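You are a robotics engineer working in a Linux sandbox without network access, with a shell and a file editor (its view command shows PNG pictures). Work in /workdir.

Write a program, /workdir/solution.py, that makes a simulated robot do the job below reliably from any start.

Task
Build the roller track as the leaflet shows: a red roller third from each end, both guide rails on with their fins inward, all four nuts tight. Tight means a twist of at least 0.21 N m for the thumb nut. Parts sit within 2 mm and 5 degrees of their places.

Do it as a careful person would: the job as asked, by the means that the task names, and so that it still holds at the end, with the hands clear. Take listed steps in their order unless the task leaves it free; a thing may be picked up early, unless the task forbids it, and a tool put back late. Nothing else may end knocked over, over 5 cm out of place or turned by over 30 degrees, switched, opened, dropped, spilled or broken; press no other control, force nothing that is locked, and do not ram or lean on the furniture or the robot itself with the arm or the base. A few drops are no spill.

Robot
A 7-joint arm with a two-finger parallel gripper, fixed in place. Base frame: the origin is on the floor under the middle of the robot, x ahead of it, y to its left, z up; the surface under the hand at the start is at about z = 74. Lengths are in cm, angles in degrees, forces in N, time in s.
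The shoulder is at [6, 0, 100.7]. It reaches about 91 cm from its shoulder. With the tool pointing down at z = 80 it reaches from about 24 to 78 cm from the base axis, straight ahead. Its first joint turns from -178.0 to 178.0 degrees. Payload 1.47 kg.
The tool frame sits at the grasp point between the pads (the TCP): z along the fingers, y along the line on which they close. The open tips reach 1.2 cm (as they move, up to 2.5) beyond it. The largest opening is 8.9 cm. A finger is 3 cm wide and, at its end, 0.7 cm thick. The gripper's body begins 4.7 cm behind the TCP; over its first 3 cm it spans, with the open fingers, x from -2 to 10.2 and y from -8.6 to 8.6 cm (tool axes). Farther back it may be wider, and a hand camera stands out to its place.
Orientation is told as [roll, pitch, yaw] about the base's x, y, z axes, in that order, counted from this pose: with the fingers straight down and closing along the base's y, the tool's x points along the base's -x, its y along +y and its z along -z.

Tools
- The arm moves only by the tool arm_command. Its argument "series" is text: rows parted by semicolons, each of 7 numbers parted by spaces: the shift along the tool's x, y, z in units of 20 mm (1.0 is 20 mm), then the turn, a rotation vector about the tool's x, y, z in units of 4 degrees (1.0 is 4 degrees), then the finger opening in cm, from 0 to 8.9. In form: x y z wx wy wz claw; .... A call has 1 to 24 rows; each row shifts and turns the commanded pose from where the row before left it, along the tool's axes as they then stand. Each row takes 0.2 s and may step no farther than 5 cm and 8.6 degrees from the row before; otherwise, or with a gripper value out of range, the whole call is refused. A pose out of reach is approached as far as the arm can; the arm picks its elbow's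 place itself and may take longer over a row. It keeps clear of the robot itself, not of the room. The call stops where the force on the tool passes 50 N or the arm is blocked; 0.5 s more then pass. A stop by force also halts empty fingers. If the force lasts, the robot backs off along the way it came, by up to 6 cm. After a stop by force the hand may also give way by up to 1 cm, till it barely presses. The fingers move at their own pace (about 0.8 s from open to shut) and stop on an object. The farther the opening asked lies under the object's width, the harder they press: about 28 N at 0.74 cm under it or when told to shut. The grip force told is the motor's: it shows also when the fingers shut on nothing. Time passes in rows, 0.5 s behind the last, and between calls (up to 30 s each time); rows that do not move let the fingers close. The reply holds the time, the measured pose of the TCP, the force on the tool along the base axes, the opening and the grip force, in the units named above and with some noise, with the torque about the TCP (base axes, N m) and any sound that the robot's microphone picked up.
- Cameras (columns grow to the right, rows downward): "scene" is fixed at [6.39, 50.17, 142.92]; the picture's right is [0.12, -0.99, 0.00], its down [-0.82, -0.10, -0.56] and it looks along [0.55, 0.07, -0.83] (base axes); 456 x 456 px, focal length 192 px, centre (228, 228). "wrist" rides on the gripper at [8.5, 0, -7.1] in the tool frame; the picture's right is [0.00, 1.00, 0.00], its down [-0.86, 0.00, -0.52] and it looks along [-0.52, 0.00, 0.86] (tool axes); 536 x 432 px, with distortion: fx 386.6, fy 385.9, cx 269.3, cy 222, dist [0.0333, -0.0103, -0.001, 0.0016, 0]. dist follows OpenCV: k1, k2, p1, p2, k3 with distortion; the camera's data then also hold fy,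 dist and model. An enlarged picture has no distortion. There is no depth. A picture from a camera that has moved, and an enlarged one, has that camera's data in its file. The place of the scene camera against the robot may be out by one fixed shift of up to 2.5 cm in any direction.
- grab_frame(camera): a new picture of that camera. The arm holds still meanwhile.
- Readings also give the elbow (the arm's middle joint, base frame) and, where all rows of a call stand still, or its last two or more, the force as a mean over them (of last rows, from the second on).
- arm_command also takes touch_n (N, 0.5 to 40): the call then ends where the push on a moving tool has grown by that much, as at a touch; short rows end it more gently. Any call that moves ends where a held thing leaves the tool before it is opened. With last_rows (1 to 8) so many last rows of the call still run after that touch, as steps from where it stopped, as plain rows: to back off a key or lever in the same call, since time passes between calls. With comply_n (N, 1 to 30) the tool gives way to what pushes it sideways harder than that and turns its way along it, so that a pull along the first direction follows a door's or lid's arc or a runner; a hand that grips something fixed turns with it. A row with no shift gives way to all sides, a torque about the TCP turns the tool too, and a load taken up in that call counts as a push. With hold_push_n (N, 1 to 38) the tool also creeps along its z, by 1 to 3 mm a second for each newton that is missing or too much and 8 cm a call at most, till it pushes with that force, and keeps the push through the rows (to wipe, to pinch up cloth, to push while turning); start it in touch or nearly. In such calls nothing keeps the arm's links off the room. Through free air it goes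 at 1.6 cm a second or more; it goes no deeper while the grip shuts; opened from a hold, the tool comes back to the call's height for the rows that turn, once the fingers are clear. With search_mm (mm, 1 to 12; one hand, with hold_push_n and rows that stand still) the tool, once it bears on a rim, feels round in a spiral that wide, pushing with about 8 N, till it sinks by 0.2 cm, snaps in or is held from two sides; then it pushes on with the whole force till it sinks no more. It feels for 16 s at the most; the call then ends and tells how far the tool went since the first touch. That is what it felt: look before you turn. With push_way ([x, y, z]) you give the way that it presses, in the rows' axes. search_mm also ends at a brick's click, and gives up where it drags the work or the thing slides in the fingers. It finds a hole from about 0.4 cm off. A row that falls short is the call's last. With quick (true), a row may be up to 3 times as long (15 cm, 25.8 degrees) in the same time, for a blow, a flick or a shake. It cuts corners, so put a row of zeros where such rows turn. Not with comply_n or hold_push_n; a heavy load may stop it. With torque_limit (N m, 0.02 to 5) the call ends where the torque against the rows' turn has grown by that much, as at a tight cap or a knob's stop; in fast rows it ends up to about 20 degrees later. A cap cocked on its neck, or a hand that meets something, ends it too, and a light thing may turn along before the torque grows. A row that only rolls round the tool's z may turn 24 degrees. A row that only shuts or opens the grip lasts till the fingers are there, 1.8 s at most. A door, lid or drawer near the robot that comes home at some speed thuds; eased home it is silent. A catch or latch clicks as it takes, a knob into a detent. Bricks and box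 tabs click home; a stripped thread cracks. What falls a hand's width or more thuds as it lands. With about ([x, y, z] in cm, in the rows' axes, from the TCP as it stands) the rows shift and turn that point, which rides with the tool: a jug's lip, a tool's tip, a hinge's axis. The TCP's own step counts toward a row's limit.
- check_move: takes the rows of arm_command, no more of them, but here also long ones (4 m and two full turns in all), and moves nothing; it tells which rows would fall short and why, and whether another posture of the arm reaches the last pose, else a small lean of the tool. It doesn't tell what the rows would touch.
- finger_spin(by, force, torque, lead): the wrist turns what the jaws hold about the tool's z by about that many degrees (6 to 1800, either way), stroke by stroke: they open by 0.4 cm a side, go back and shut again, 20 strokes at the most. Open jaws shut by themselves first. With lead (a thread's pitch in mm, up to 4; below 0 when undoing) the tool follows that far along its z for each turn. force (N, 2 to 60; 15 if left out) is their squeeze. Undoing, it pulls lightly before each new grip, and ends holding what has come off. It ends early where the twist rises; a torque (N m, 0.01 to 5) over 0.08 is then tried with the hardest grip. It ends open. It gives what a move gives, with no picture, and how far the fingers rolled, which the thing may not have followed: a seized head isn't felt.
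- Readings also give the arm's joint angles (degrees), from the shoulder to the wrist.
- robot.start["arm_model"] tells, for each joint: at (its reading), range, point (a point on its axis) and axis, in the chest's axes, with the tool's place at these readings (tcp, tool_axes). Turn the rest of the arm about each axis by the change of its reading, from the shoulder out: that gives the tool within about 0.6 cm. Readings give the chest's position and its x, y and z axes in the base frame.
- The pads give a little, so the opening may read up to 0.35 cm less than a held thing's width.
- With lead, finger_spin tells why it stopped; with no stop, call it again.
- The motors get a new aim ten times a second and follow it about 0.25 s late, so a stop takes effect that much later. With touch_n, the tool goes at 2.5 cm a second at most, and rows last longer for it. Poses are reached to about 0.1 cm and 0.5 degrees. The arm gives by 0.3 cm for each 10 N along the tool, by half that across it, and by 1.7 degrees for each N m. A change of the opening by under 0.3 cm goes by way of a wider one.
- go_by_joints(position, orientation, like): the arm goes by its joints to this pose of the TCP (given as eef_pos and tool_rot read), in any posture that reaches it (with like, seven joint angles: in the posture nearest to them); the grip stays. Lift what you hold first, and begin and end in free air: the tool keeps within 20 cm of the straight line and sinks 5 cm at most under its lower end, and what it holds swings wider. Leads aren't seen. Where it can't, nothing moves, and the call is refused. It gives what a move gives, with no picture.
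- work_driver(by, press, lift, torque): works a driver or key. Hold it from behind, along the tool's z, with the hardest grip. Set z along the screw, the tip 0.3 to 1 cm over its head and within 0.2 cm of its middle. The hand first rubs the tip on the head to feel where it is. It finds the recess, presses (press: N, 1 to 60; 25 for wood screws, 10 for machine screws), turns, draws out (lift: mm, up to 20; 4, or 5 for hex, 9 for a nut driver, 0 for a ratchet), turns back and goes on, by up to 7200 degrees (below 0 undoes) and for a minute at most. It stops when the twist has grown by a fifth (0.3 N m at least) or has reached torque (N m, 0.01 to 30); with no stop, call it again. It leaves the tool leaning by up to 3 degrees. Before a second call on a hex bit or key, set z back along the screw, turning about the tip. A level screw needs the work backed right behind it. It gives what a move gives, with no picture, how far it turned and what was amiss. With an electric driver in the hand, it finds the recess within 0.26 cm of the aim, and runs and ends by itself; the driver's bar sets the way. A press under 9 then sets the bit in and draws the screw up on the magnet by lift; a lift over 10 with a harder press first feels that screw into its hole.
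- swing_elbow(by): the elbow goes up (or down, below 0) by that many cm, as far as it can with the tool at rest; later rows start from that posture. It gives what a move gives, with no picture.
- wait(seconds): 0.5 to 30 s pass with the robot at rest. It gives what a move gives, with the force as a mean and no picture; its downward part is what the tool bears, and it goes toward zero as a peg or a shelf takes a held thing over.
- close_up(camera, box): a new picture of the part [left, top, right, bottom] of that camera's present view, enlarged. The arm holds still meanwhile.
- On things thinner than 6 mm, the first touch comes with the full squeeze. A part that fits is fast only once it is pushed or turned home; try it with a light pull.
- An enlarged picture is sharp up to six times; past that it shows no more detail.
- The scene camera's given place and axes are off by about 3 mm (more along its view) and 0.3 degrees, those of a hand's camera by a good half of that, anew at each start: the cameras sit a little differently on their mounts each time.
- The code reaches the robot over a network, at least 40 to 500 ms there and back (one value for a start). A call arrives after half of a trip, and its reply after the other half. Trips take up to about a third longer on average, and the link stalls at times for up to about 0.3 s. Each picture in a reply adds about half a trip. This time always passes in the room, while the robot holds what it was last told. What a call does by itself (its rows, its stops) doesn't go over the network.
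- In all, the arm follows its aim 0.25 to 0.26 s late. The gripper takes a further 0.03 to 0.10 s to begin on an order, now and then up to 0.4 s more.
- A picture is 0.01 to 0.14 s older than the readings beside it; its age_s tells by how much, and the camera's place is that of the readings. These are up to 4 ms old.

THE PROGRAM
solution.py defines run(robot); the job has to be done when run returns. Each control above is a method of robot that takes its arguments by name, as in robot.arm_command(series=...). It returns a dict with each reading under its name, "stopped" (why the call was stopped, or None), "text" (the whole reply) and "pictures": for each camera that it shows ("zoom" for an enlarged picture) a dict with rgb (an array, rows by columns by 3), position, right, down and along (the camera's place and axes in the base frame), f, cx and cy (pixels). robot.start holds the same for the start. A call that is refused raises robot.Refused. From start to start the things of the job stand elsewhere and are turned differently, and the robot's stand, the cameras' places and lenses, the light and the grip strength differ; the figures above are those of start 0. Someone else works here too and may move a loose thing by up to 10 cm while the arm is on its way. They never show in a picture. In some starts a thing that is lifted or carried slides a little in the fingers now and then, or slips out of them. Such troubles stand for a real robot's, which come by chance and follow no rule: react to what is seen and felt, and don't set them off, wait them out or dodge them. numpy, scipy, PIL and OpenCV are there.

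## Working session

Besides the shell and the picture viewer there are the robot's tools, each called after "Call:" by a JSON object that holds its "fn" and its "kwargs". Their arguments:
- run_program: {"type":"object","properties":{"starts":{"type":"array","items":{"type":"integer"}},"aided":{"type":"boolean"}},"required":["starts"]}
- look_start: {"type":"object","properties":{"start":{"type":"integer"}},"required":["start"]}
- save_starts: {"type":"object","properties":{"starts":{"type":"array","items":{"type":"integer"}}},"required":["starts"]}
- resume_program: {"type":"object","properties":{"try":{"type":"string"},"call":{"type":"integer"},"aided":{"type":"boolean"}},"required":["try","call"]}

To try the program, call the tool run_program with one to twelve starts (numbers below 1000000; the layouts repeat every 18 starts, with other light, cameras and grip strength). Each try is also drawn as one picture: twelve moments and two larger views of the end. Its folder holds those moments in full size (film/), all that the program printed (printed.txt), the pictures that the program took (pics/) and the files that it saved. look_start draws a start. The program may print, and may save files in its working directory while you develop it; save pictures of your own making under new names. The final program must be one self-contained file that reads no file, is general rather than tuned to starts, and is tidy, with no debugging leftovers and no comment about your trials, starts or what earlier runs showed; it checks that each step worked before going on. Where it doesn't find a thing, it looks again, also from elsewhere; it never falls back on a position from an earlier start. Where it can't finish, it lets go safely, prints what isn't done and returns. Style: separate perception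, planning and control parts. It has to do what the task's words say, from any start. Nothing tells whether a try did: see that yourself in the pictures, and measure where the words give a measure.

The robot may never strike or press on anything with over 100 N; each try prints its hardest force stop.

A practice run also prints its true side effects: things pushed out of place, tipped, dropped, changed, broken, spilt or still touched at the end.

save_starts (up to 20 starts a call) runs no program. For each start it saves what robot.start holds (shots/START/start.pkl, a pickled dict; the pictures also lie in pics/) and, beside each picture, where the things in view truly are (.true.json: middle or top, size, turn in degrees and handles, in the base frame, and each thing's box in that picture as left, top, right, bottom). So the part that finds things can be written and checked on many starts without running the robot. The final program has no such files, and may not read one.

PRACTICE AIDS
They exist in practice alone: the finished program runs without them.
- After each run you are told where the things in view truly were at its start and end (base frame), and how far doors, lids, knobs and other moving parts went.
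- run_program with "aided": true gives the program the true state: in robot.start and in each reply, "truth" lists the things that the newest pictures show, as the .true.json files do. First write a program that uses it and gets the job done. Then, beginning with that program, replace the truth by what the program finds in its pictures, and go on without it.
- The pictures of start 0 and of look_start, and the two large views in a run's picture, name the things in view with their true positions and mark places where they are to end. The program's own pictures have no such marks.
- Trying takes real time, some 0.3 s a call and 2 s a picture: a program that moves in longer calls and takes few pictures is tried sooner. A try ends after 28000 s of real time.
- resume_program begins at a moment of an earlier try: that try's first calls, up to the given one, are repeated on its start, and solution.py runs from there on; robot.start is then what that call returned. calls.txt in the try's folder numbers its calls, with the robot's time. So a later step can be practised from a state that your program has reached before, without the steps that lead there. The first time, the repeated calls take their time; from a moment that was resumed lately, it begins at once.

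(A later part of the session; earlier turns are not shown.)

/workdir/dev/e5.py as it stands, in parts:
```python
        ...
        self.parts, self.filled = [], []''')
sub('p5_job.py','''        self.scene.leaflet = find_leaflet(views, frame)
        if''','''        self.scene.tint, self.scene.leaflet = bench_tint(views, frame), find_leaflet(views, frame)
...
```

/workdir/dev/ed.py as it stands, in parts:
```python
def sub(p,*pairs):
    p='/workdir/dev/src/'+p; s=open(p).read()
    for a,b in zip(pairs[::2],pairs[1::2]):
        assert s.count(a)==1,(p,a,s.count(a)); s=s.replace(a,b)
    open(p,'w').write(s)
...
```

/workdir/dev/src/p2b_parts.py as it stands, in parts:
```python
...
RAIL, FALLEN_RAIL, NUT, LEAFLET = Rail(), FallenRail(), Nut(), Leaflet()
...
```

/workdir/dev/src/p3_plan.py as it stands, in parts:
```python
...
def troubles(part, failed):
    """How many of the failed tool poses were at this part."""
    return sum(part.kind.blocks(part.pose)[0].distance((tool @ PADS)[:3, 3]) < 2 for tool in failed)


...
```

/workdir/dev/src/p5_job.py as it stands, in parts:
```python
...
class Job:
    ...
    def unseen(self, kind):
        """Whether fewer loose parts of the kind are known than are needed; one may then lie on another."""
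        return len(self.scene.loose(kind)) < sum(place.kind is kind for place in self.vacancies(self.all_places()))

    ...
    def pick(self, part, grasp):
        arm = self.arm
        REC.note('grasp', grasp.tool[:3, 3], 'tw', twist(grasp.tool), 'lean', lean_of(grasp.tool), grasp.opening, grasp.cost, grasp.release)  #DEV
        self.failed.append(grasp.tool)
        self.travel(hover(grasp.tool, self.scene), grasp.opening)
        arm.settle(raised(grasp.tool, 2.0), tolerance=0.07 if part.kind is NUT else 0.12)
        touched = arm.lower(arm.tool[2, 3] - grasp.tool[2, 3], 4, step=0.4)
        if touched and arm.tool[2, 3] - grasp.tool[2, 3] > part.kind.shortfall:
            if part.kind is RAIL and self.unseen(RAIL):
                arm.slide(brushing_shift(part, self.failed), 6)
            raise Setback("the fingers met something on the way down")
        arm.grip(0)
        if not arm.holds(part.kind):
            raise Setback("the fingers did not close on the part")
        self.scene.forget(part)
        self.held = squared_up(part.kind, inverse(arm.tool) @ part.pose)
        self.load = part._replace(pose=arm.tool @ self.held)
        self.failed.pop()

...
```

```bash
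cd /workdir/dev; cat src/p1_base.py src/p4_control.py; cat devfoot.py
```

```text
"""Builds the roller track: red rollers, black rollers, guide rails, thumb nuts.

Lengths are in cm, angles in degrees, forces in N.  A pose is a 4 x 4 matrix.
Every part has its own axes: x along its length, z up.
"""
from collections import namedtuple
from functools import lru_cache
from itertools import chain, permutations, product

import cv2
import numpy as np
from scipy import fft
from scipy.spatial.transform import Rotation

# =============================================================================
# Dimensions
# =============================================================================

BENCH_Z = 74.0                     # first guess; measured along with the frame

# Frame: origin on the bench under its middle.
FRAME_HALF_LENGTH = 15.8
FRAME_TOP = 3.6
FRAME_FLOOR = 0.4
COMB_INNER, COMB_OUTER = 5.8, 6.5
WALL_INNER, WALL_OUTER = 6.75, 8.0
SLOT_PITCH = 2.6
SLOT_X = (np.arange(10) - 4.5) * SLOT_PITCH
SLOT_HALF_MOUTH = 0.64
RED_SLOTS = (2, 7)
SEAT_Z = 2.8                       # axis of a roller that lies in its slots
STUD_X, STUD_Y, STUD_TOP = 14.5, 7.3, 5.0

# Roller: origin in its middle.
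ROLLER_RADIUS = 0.7
ROLLER_HALF_BODY = 5.65
ROLLER_HALF_LENGTH = 6.45
ROLLER_CHAMFER = 0.15
PIN_RADIUS = 0.3
REST_Z = 1.6                       # axis of a roller that lies in a rest

# Rail: origin on the underside, midway between the holes; the fin is at +y.
RAIL_HALF_LENGTH = 15.8
RAIL_BACK, RAIL_FRONT = -0.9, 1.5
RAIL_THICKNESS = 0.45
RAIL_HOLE_RADIUS = 0.36
FIN_Y, FIN_THICKNESS = 1.1, 0.7
FIN_FACES = (FIN_Y - FIN_THICKNESS / 2, FIN_Y + FIN_THICKNESS / 2)
FIN_TOP = 2.3
FIN_HALF_FOOT, FIN_HALF_TOP = 11.45, 9.9

# Thumb nut: a knurled head on a collar; origin in the middle of the collar's underside.
NUT_RADIUS = 1.4
NUT_HEIGHT = 1.4
NUT_HOLE_RADIUS = 0.34
COLLAR_RADIUS, COLLAR_HEIGHT = 0.8, 0.52
NUT_HEAD = np.array([0, 0, (COLLAR_HEIGHT + NUT_HEIGHT) / 2])
THREAD_PITCH_MM = 1.0
ON_STUD = 0.66                     # how high above its place a nut is with the stud's tip in its hole

# Leaflet: a leaning board; origin in the middle of its foot, y towards its back.
LEAFLET_HALF_WIDTH, LEAFLET_HEIGHT, LEAFLET_LEAN = 21.0, 30.0, 27.0

# Hand.
OPEN = 8.9
FINGER_HALF_WIDTH = 1.5
FINGER_THICKNESS = 0.7
TIP = 2.5                          # how far nearly shut fingers reach past the TCP
HAND_DOWN = np.diag([-1.0, 1.0, -1.0])


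# =============================================================================
# Geometry
# =============================================================================

def pose(position=(0, 0, 0), rotation=np.eye(3)):
    matrix = np.eye(4)
    matrix[:3, :3], matrix[:3, 3] = rotation, position
    return matrix


def turn(axis, degrees):
    return Rotation.from_euler(axis, degrees, degrees=True).as_matrix()


def flat_pose(x, y, z, yaw):
    return pose((x, y, z), turn("z", yaw))


def small_pose(vector):
    """The pose of a shift (three numbers) and a rotation vector (three more)."""
    return pose(vector[:3], Rotation.from_rotvec(vector[3:], degrees=True).as_matrix())


def shifted(matrix, shift):
    """The pose moved along the base's axes."""
    return pose(shift) @ matrix


def raised(matrix, height):
    return shifted(matrix, (0, 0, height))


def swung(matrix, degrees):
    """The pose turned round the upright through its origin."""
    return pose(matrix[:3, 3], turn("z", degrees) @ matrix[:3, :3])


def apply(matrix, points):
    return np.asarray(points, float) @ matrix[:3, :3].T + matrix[:3, 3]


def inverse(matrix):
    return pose(-matrix[:3, :3].T @ matrix[:3, 3], matrix[:3, :3].T)


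def rotation_vector(rotation):
    return Rotation.from_matrix(rotation).as_rotvec(degrees=True)


def between(a, b, share):
    """The pose that lies that share of the way from a to b."""
    spin = share * rotation_vector(a[:3, :3].T @ b[:3, :3])
    return shifted(a @ small_pose(np.r_[0, 0, 0, spin]), share * (b[:3, 3] - a[:3, 3]))


def heading(vector):
    return np.degrees(np.arctan2(vector[1], vector[0]))


def wrap(degrees, period=360.0):
    return (degrees + period / 2) % period - period / 2


def spacing(a, b):
    """The level distance between two poses."""
    return np.linalg.norm(a[:2, 3] - b[:2, 3])


def box(xs, ys, zs):
    return np.array([(x, y, z) for x in xs for y in ys for z in zs], float)


def ring(radius, count=48):
    angles = np.arange(count) * 2 * np.pi / count
    return radius * np.c_[np.cos(angles), np.sin(angles)]


def turned(profile, axis):
    """Points on a solid of revolution, given (place along the axis, radius) pairs."""
    return np.vstack([np.insert(ring(radius, 32), axis, place, axis=1) for place, radius in profile])


def tilt(matrix):
    """How far the pose's z axis is from upright."""
    return np.degrees(np.arccos(np.clip(matrix[2, 2], -1, 1)))


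class Block:
    """A placed box, grown all round by `rounding`."""

    def __init__(self, placement, xs, ys, zs, rounding=0.0):
        self.low, self.high = np.sort([xs, ys, zs], axis=1).T
        self.local, self.rounding = inverse(placement), rounding
        self.heights = apply(placement, box(xs, ys, zs))[:, 2]

    def distance(self, points):
        local = apply(self.local, points)
        beyond = np.maximum(self.low - local, local - self.high)
        return np.linalg.norm(np.maximum(beyond, 0), axis=-1) + np.minimum(beyond.max(axis=-1), 0) - self.rounding

    def top_near(self, points, margin):
        """The block's top for points that lie within the margin of it as seen from above, and 0 for the rest."""
        levels = np.linspace(self.heights.min(), self.heights.max(), 3)
        near = np.min([self.distance(points * (1, 1, 0) + (0, 0, z)) for z in levels], axis=0) < margin
        return near * (self.heights.max() + self.rounding)

    def hides(self, points, eye):
        local = apply(self.local, points)
        way = apply(self.local, eye) - local + 1e-9
        first, last = (self.low - local) / way, (self.high - local) / way
        return np.minimum(first, last).max(axis=-1).clip(0.005) < np.maximum(first, last).min(axis=-1).clip(None, 1)


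PADS = pose((0, 0, TIP - 0.6))      # where the fingers bear on what they hold, in the tool's axes


def tip_reach(gap):
    """How far the fingertips reach past the TCP at this opening."""
    return np.interp(gap, [0, 3.6, 5.0, 7.0, OPEN], [TIP, TIP - 0.03, 2.3, 1.85, 1.23])


def finger_solids(gap):
    """Convex pieces that enclose both fingers, in the tool's axes."""
    tip, solids = tip_reach(gap), []
    for side in (-1, 1):
        face = side * gap / 2
        solids += [box((-FINGER_HALF_WIDTH, FINGER_HALF_WIDTH), (face, face + side * FINGER_THICKNESS), (tip, tip - 3.9)),
                   box((-0.9, 0.9), (face + side * 0.3, face + side * 1.4), (tip - 1.3, tip - 4.5)),
                   box((-1.2, 1.2), (face + side * 0.3, face + side * 2.0), (tip - 3.4, tip - 5.5))]
    return solids


# =============================================================================
# Control
# =============================================================================

class Setback(Exception):
    """A step did not work out; another attempt may."""


class Arm:
    """Moves the hand between poses in the base frame and takes pictures."""

    def __init__(self, robot):
        self.robot = robot
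        self.opening = OPEN
        self.correction = np.eye(4)
        self._read(robot.start)
        self.aim = self.tool.copy()
        self.mount = inverse(self.tool) @ camera_pose(robot.start["pictures"]["wrist"])

    def _call(self, name, **arguments):
        try:
            return getattr(self.robot, name)(**arguments)
        except self.robot.Refused as refusal:
            raise Setback(f"the robot refused a move: {refusal}") from None

    def _read(self, reply):
        self.tool = pose(reply["eef_pos"], turn("xyz", reply["tool_rot"]) @ HAND_DOWN)
        self.gap, self.joints = reply["finger_gap"], reply["joint angles"]
        self.stopped = reply["stopped"]

    def _track(self, reply, aim):
        """Keeps the commanded pose, which the robot does not report, in step with the readings."""
        self._read(reply)
        miss = inverse(aim) @ self.tool
        arrived = not self.stopped and np.linalg.norm(miss[:3, 3]) < 0.8 \
            and np.linalg.norm(rotation_vector(miss[:3, :3])) < 2.0
        self.aim = aim if arrived else self.tool.copy()
        return arrived

    def _rows(self, start, goal, step):
        """Rows along the straight line, each with the pose that it leads to."""
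        shift = goal[:3, 3] - start[:3, 3]
        spin = rotation_vector(start[:3, :3].T @ goal[:3, :3])
        count = int(np.ceil(max(np.linalg.norm(shift) / step, np.linalg.norm(spin) / 8.0, 1e-6)))
        rows, here = [], start
        for _ in range(count):
            move = np.r_[here[:3, :3].T @ shift, spin] / count
            here = here @ small_pose(move)
            rows.append((np.r_[move[:3] / 2, move[3:] / 4, self.opening], here))
        return rows

    def move(self, *goals, opening=None, step=4.0, rest=0, **options):
        """Goes straight from goal to goal, then rests for so many rows; tells whether it got there."""
        if opening is not None:
            self.opening = opening
        rows, here = [], self.aim
        for goal in goals:
            rows += self._rows(here, goal, step)
            here = goal
        rows += self._rows(here, here, step) * rest
        for first in range(0, len(rows), 24):
            batch = rows[first:first + 24]
            series = "; ".join(" ".join(f"{number:.5f}" for number in row) for row, _ in batch)
            if not self._track(self._call("arm_command", series=series, **options), batch[-1][1]):
                return False
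        return True

    def settle(self, goal, points=((0, 0, 0),), tolerance=0.05):
        """Goes to the goal and corrects the aim till these points of the tool are level with their places."""
        arrived = self.move(goal, step=2.0, rest=1, touch_n=10)
        for attempt in range(8):
            misses = apply(goal, points) - apply(self.tool, points)
            if not arrived or np.linalg.norm(misses[:, :2], axis=1).max() < tolerance * (1 + attempt / 8):
                break
            spin = rotation_vector(self.tool[:3, :3].T @ goal[:3, :3])
            arrived = self.move(shifted(self.aim, 0.6 * (goal[:3, 3] - self.tool[:3, 3]))
                                @ small_pose(np.r_[0, 0, 0, 0.6 * spin * (np.abs(spin) > 0.12)]), rest=1)
        return arrived

    def lower(self, depth, push, step=0.15):
        """Goes down by that much, or till it pushes that hard; tells whether it touched."""
        return not self.move(raised(self.aim, -depth), step=step, touch_n=push)

    def slide(self, shift, push):
        """Moves along a surface while pressing on it."""
        self.move(shifted(self.aim, shift), step=0.25, hold_push_n=push)
        self.aim = self.tool.copy()

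    def feel_in(self):
        """Feels round for the hole, pressing down; tells whether the load sank into it."""
        self.move(self.aim, rest=1, hold_push_n=8, search_mm=5)
        self.aim = self.tool.copy()
        return "sank" in (self.stopped or "")

    def grip(self, opening):
        self.move(self.aim, opening=opening)

    def wait(self, seconds=0.5):
        self._read(self._call("wait", seconds=seconds))

    def holds(self, kind):
        return self.opening == 0 and abs(self.gap - kind.width) < 0.3

    def screw(self, torque, by=1800):
        """Turns what is between the fingers for a while; tells how far."""
        reply = self._call("finger_spin", by=by, torque=torque, lead=np.copysign(THREAD_PITCH_MM, by))
        self._read(reply)
        self.aim, self.opening = self.tool.copy(), max(self.gap, 2 * NUT_RADIUS + 0.8)
        return reply.get("fingers rolled", 0)

    def swing(self, goal):
        """Goes to the goal by the joints, with the elbow up."""
        angles = Rotation.from_matrix(goal[:3, :3] @ HAND_DOWN).as_euler("xyz", degrees=True)
        posture = upright_posture(bearing(goal[:3, 3]))
        try:
            reply = self._call("go_by_joints", position=goal[:3, 3].tolist(), orientation=angles.tolist(), like=posture)
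        except Setback:
            return self.move(goal)
        return self._track(reply, goal)

    def look(self):
        picture = self._call("grab_frame", camera="wrist")["pictures"]["wrist"]
        return View(picture, camera_pose(picture) @ self.correction, self.tool, self.gap)


# ---- development recorder ----
import pickle as _pk, time as _time
class _Rec:
    def __init__(s,robot):
        s.r=robot; s.start=robot.start; s.Refused=robot.Refused; s.n=0; s.log=open('log.txt','w'); s.last=robot.start; s.pics=[]
    def note(s,*a):
        print('#',*[np.round(x,3).tolist() if isinstance(x,(np.ndarray,float)) else x for x in a],file=s.log,flush=True)
    def hook(s,job,path):
        if 'HOOK' in globals(): HOOK(job,path)
    def __getattr__(s,name):
        f=getattr(s.r,name)
        def g(**k):
            s.n+=1
            try: r=f(**k)
            except s.Refused as e:
                print(s.n,name,'REFUSED',e,file=s.log,flush=True); raise
            kk={a:b for a,b in k.items() if a!='series'}
            if 'eef_pos' in r:
                s.last={a:b for a,b in r.items() if a not in('truth','pictures')}
                extra={a:b for a,b in r.items() if a not in ('truth','pictures','text','t','eef_pos','tool_rot','force','ft_torque','finger_gap','finger_force','joint angles','elbow','chest position','chest axes','stopped',"joints allow a turn about the tool's z of") and not a.startswith('stopped in')}
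                print(s.n,name[:6],len(k.get('series','').split(';')),kk or '','t',r['t'],r['eef_pos'],r['tool_rot'],'F',r['force'],'T',r['ft_torque'],'g',r['finger_gap'],r['finger_force'],'J',[round(x) for x in r['joint angles']],(r['stopped'] or '')[:90],extra or '',file=s.log,flush=True)
            else: print(s.n,name,kk,'' if r.get('pictures') else r['text'],file=s.log,flush=True)
            for p in r.get('pictures',{}).values():
                _pk.dump(dict(pic=p,read=s.last,n=s.n),open('p%04d.pkl'%s.n,'wb'))
            return r
        return g
_run=run
def run(robot):
    global REC
    REC=_Rec(robot); np.set_printoptions(suppress=True,linewidth=200)
    _run(REC)
```

```bash
cd /workdir/dev; cp -r src src_bak6; cat > /tmp/e.py <<'EOF'
exec(open('ed.py').read())
sub('p5_job.py', "if part.kind is RAIL and self.unseen(RAIL):", "if part.kind is RAIL and (self.unseen(RAIL) or troubles(part, self.failed) > 1):")
EOF
cat ed.py; python3 /tmp/e.py; grep -n "troubles(part, self.failed)" src/p5_job.py; cat src/p2_percep.py
```

```text
def sub(p,*pairs):
    p='/workdir/dev/src/'+p; s=open(p).read()
    for a,b in zip(pairs[::2],pairs[1::2]):
        assert s.count(a)==1,(p,a,s.count(a)); s=s.replace(a,b)
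    open(p,'w').write(s)
def cut(p,start,end,new):
    p='/workdir/dev/src/'+p; s=open(p).read()
    assert s.count(start)==1,(start,s.count(start)); i=s.index(start); j=s.index(end,i+1) if end else len(s)
    open(p,'w').write(s[:i]+new+s[j:])
241:            if part.kind is RAIL and (self.unseen(RAIL) or troubles(part, self.failed) > 1):


# =============================================================================
# Perception
# =============================================================================

def camera_pose(picture):
    left, _, right = np.linalg.svd(np.array([picture["right"], picture["down"], picture["along"]], float).T)
    return pose(picture["position"], left @ right)


class View:
    """A picture of the hand camera, with the camera's pose and the hand's state."""

    def __init__(self, picture, camera, tool, gap):
        self.rgb = picture["rgb"].astype(np.float32)
        self.height, self.width = self.rgb.shape[:2]
        self.focal = np.array([picture["f"], picture.get("fy", picture["f"])], float)
        self.centre = np.array([picture["cx"], picture["cy"]], float)
        self.distortion = np.array(picture.get("dist", np.zeros(5)), float)
        self.camera, self.tool = camera, tool
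        self.screens = []
        self.fingers = self.mask([apply(tool, solid) for solid in finger_solids(gap)], 4)
        self.light = np.percentile(self.rgb[self.fingers == 0, 1], 70)

    def mask(self, solids, margin):
        """The pixels that these convex solids cover, and a margin round them."""
        mask = np.zeros((self.height, self.width), np.uint8)
        for solid in solids:
            cv2.fillConvexPoly(mask, cv2.convexHull(np.int32(np.round(self.project(solid)))), 1)
        return cv2.dilate(mask, np.ones((2 * margin + 1, 2 * margin + 1), np.uint8))

    def project(self, points, camera=None):
        local = apply(inverse(self.camera if camera is None else camera), points)
        depth = np.maximum(local[..., 2], 0.5)
        x, y = local[..., 0] / depth, local[..., 1] / depth
        k1, k2, p1, p2, k3 = self.distortion
        r2 = np.minimum(x * x + y * y, 2.0)
        gain = 1 + r2 * (k1 + r2 * (k2 + r2 * k3))
        bent = np.stack([x * gain + 2 * p1 * x * y + p2 * (r2 + 2 * x * x),
                         y * gain + 2 * p2 * x * y + p1 * (r2 + 2 * y * y)], axis=-1)
        return bent * self.focal + self.centre

    def sample(self, image, pixels):
        """The image's values at a two-dimensional array of pixel positions."""
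        return cv2.remap(image, np.float32(pixels), None, cv2.INTER_LINEAR, borderValue=0)

    def sees(self, pixels):
        pixels = np.asarray(pixels)
        u, v = np.round(pixels[..., 0]).astype(int), np.round(pixels[..., 1]).astype(int)
        inside = (u >= 1) & (u < self.width - 1) & (v >= 1) & (v < self.height - 1)
        return inside & (self.fingers[np.where(inside, v, 0), np.where(inside, u, 0)] == 0)

    def shows(self, points):
        """Which points are in the picture, with neither a finger nor one of the screens in front."""
        shown = self.sees(self.project(points))
        for screen in self.screens:
            shown &= ~screen.hides(points, self.camera[:3, 3])
        return shown

    def values(self, image, points):
        return self.sample(image, self.project(points)[None])[0]

    def eye(self, placement):
        """Where the camera is, in the axes of a placed model."""
        return apply(inverse(placement), self.camera[:3, 3])

    def brightness(self):
        return np.log(self.rgb.mean(axis=2) + 12)

    def darkness(self):
        return self.rgb[..., 1] / -self.light

    def redness(self):
        """High on red things, also where they lie in a shadow."""
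        return (0.5 * self.rgb[..., 0] - 1.5 * self.rgb[..., 1]) / self.light

    def colour(self, points):
        """Whether what is shown at these points is "red", "black" or neither."""
        points = points[self.shows(points)]
        if not len(points):
            return None
        red, green, _ = self.values(self.rgb, points).T
        if np.median((red + 12) / (green + 12)) > 1.5:
            return "red"
        return "black" if np.percentile(green, 75) < 0.6 * self.light else None

    def yellowness(self):
        return (self.rgb[..., :2].min(axis=2) - self.rgb[..., 2]) / (self.rgb.max(axis=2) + 40)

    def tint(self):
        """How much more red than green there is, in light and shadow alike."""
        smooth = np.log(cv2.GaussianBlur(self.rgb, (0, 0), 2.0) + 12)
        return smooth[..., 0] - smooth[..., 1]

    def whiteness(self):
        """High on what is paler than the bench, and level on all else."""
        palest = np.log(self.rgb.min(axis=2) + 12)
        return np.maximum(palest, np.percentile(palest[self.fingers == 0], 40))


class Plan:
    """A level grid in the base frame, on which views are redrawn as seen from above."""

    def __init__(self, low, high, z, cell):
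        self.low, self.z, self.cell = np.array(low, float), z, cell
        xs, ys = (np.arange(a, b, cell) for a, b in zip(low, high))
        self.points = np.stack([*np.meshgrid(xs, ys), np.full((len(ys), len(xs)), z)], axis=-1)

    @classmethod
    def under(cls, views, z, cell, limit=60.0):
        """The grid that covers what these views show at height z."""
        corners = []
        for view in views:
            pixels = np.array([(u, v) for u in (0, view.width) for v in (0, view.height)])
            rays = np.c_[(pixels - view.centre) / view.focal, np.ones(4)] @ view.camera[:3, :3].T
            run = (view.camera[2, 3] - z) / np.maximum(-rays[:, 2:], 0.05) * rays[:, :2]
            corners += list(view.camera[:2, 3] + np.clip(run, -limit, limit))
        return cls(np.min(corners, axis=0), np.max(corners, axis=0), z, cell)

    def redraw(self, view, image):
        """The image on the grid, and where the view shows the grid."""
        pixels = view.project(self.points)
        return view.sample(image, pixels), view.sees(pixels)

    def place(self, column, row):
        return self.low + self.cell * np.array([column, row])


# ---- Fitting models to edges -------------------------------------------------

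Edges = namedtuple("Edges", "points tangents inward")
Edges.__doc__ = "Points on a model's edges, the edges' directions, and directions towards their marked side."


class Fit(namedtuple("Fit", "values found support")):
    """Fitted values, how many edge points were found, and their share of those expected."""

    def merit(self):
        return self.support * np.sqrt(self.found)


def polygon_edges(polygons, step=0.25):
    """Edge points round level polygons whose corners run anticlockwise."""
    points, tangents = [], []
    for polygon in polygons:
        for a, b in zip(polygon, np.roll(polygon, -1, axis=0)):
            length = np.linalg.norm(b - a)
            count = max(1, round(length / step))
            shares = (np.arange(count) + 1) / (count + 1)
            points += list(a + shares[:, None] * (b - a))
            tangents += [(b - a) / length] * count
    tangents = np.array(tangents)
    return Edges(np.array(points), tangents, np.cross((0, 0, 1), tangents))


def rectangle(x0, x1, y0, y1, z):
    (x0, x1), (y0, y1) = sorted((x0, x1)), sorted((y0, y1))
    return np.array([(x0, y0, z), (x1, y0, z), (x1, y1, z), (x0, y1, z)], float)


def find_edges(view, image, edges, placement, camera, reach, least, alike=None):
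    """Searches across the projected edges for steps at which the image rises towards the marked side.

    Returns the points found, their pixels, the edges' normals there, their weights, and how many could be expected:
    those in view, but for some that border on another thing like it, as alike(points, values beside them) tells.
    """
    pixels, ahead, aside = (view.project(apply(placement, edges.points + 0.01 * way), camera)
                            for way in (0, edges.tangents, edges.inward))
    along = (ahead - pixels) / np.maximum(np.linalg.norm(ahead - pixels, axis=1, keepdims=True), 1e-9)
    normals = along[:, ::-1] * (-1, 1)
    normals *= np.sign(np.sum(normals * (aside - pixels), axis=1, keepdims=True))
    shown = view.shows(apply(placement, edges.points)) & view.sees(pixels + 3 * normals) & view.sees(pixels - 3 * normals)
    points, pixels, along, normals = edges.points[shown], pixels[shown], along[shown], normals[shown]
    if not len(points):
        return points, pixels, normals, np.zeros(0), 0
    offsets = np.arange(-reach - 3, reach + 3.01, 0.5)
    line = pixels[:, None] + offsets[None, :, None] * normals[:, None]
    profile = np.mean([view.sample(image, line + k * along[:, None]) for k in (-1, 0, 1)], axis=0)
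    taps = np.arange(-3, 3.01, 0.5)
    kernel = taps * np.exp(-taps ** 2 / 1.6)
    rise = cv2.filter2D(profile, -1, np.float32(2 * kernel / np.abs(kernel).sum())[None])
    peaks = (rise >= np.roll(rise, 1, axis=1)) & (rise > np.roll(rise, -1, axis=1))
    usable = peaks & (np.abs(offsets) <= reach) & view.sees(line - 2 * normals[:, None]) \
        & view.sees(line + 2 * normals[:, None])
    merit = np.where(usable, rise * np.exp(-(offsets / reach) ** 2), 0)
    rows, best = np.arange(len(points)), np.clip(merit.argmax(axis=1), 1, len(offsets) - 2)
    before, top, after = (rise[rows, best + k] for k in (-1, 0, 1))
    offset = offsets[best] + 0.25 * (before - after) / np.minimum(before - 2 * top + after, -1e-9)
    found = (merit.max(axis=1) > 0) & (top > least)
    weights = np.sqrt(np.minimum(top[found] / (4 * least), 1))
    expected = len(points)
    if alike is not None:
        beside = view.sample(image, pixels[:, None] - [[2], [5], [9]] * normals[:, None])
        expected = max(np.sum(found | ~alike(points, beside)), 0.62 * expected)
    return points[found], (pixels + offset[:, None] * normals)[found], normals[found], weights, expected


def fit_edges(views, images, model, locate, spread, reaches, least, slack=1.2, alike=None):
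    """Fits a model to the edges in several views.

    model(view, placement) gives the model's Edges, and locate(values, view) its placement and the camera's pose.
    The values start at zero and are expected within `spread`; `reaches` are the search widths in pixels, by round.
    An edge must rise by `least`, and counts as found within `slack` pixels.
    """
    spread = np.array(spread, float)
    values = np.zeros(len(spread))
    for reach in np.maximum(reaches, slack + 0.3):
        matches = []
        for view, image in zip(views, images):
            placement, camera = locate(values, view)
            matches.append(find_edges(view, image, model(view, placement), placement, camera, reach, least, alike))

        def misses(trial):
            result = []
            for view, (points, pixels, normals, weights, _) in zip(views, matches):
                placement, camera = locate(trial, view)
                result.append(weights * np.sum((view.project(apply(placement, points), camera) - pixels) * normals, 1))
            return np.concatenate(result)

        scale = max(slack / 2.4, reach / 5)
        for _ in range(6):
            miss = misses(values)
            slopes = np.array([(misses(values + 1e-3 * unit) - miss) / 1e-3 for unit in np.eye(len(values))]).T
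            trust = 1 / (1 + (miss / scale) ** 2) / scale ** 2
            values = values - np.linalg.solve(slopes.T @ (trust[:, None] * slopes) + np.diag(spread ** -2.0),
                                              slopes.T @ (trust * miss) + values / spread ** 2)
    found = np.sum(np.abs(misses(values)) < slack)
    return Fit(values, found, found / max(sum(match[4] for match in matches), 20))


# ---- The frame ---------------------------------------------------------------

def frame_tops():
    """The walls' and the teeth's top faces."""
    ends = np.r_[-FRAME_HALF_LENGTH, np.c_[SLOT_X - SLOT_HALF_MOUTH, SLOT_X + SLOT_HALF_MOUTH].ravel(),
                 FRAME_HALF_LENGTH].reshape(-1, 2)
    faces = []
    for side in (-1, 1):
        faces.append(rectangle(-FRAME_HALF_LENGTH, FRAME_HALF_LENGTH, side * WALL_INNER, side * WALL_OUTER, FRAME_TOP))
        faces += [rectangle(a, b, side * COMB_INNER, side * COMB_OUTER, FRAME_TOP) for a, b in ends]
    return faces


FRAME_EDGES = polygon_edges(frame_tops())


def frame_candidates(views, count=4):
    """Poses at which the frame's outline best matches the edges seen at the height of its top."""
    plan = Plan.under(views, BENCH_Z + FRAME_TOP, 0.2)
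    total, seen = 0, 0
    for view in views:
        image, shown = plan.redraw(view, view.brightness())
        shown = cv2.erode(np.uint8(shown), np.ones((5, 5), np.uint8))
        slope = cv2.Sobel(image, -1, 1, 0) + 1j * cv2.Sobel(image, -1, 0, 1)
        total, seen = total + shown * slope / (np.abs(slope) + 0.25), seen + shown
    field = fft.fft2(np.complex64(total / np.maximum(seen, 1)), [fft.next_fast_len(n + 90) for n in seen.shape])
    edges, matches = FRAME_EDGES, []
    weights = np.where(np.abs(edges.tangents[:, 1]) > 0.5, 3.0, 1.0)
    for yaw in np.arange(0, 180, 1.5):
        rotation = turn("z", yaw)
        cells = np.round(edges.points @ rotation.T / plan.cell).astype(int)
        inward = edges.inward @ rotation.T
        pattern = np.zeros(field.shape, np.complex64)
        np.add.at(pattern, (cells[:, 1], cells[:, 0]), weights * (inward[:, 0] + 1j * inward[:, 1]))
        score = fft.ifft2(field * np.conj(fft.fft2(pattern))).real
        row, column = np.unravel_index(score.argmax(), score.shape)
        matches.append((score[row, column], flat_pose(*plan.place(column, row), BENCH_Z, yaw)))
    return [match[1] for match in sorted(matches, key=lambda match: -match[0])[:count]]


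def fit_frame(views, frame, reaches, correction=np.eye(4), mount_spread=1e-4):
    """Refines the frame's pose and, with views from several sides, the correction of the camera's mount."""
    def locate(values, view):
        return frame @ flat_pose(*values[:4]), view.camera @ correction @ small_pose(values[4:])

    fit = fit_edges(views, [view.brightness() for view in views], lambda view, placement: FRAME_EDGES, locate,
                    [1, 1, 0.3, 3] + [mount_spread] * 6, reaches, 0.03)
    return locate(fit.values, views[0])[0], correction @ small_pose(fit.values[4:]), fit


def measure_frame(views, rough):
    """The frame's pose and the mount's correction that suit all the views best, with their fit.

    The frame has many parallel edges, which a near view can mistake, so the views are taken in from the farthest on.
    """
    views = sorted(views, key=lambda view: -np.linalg.norm(view.eye(rough)))

    def refine(shift):
        frame, correction = rough, pose(shift)
        for count in range(1, len(views) + 1):
            frame, correction, _ = fit_frame(views[:count], frame, (6, 3, 1.5), correction, 0.25 if count > 1 else 1e-4)
        return fit_frame(views, frame, (2, 1.5), correction, 0.25)

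    return max(map(refine, [(0, 0, 0), *box(*[(-0.3, 0.3)] * 3)]), key=lambda result: result[2].support)


def find_frame(view):
    """The frame's pose, with its y axis away from the robot, if the view shows enough of it."""
    frame, _, fit = max((fit_frame([view], guess, (4, 2, 1.5)) for guess in frame_candidates([view])),
                        key=lambda result: result[2].support)
    if fit.support < 0.8 or view.shows(apply(frame, FRAME_EDGES.points)).mean() < 0.4:
        return None
    return frame if frame[:2, 1] @ frame[:2, 3] > 0 else frame @ flat_pose(0, 0, 0, 180)
```

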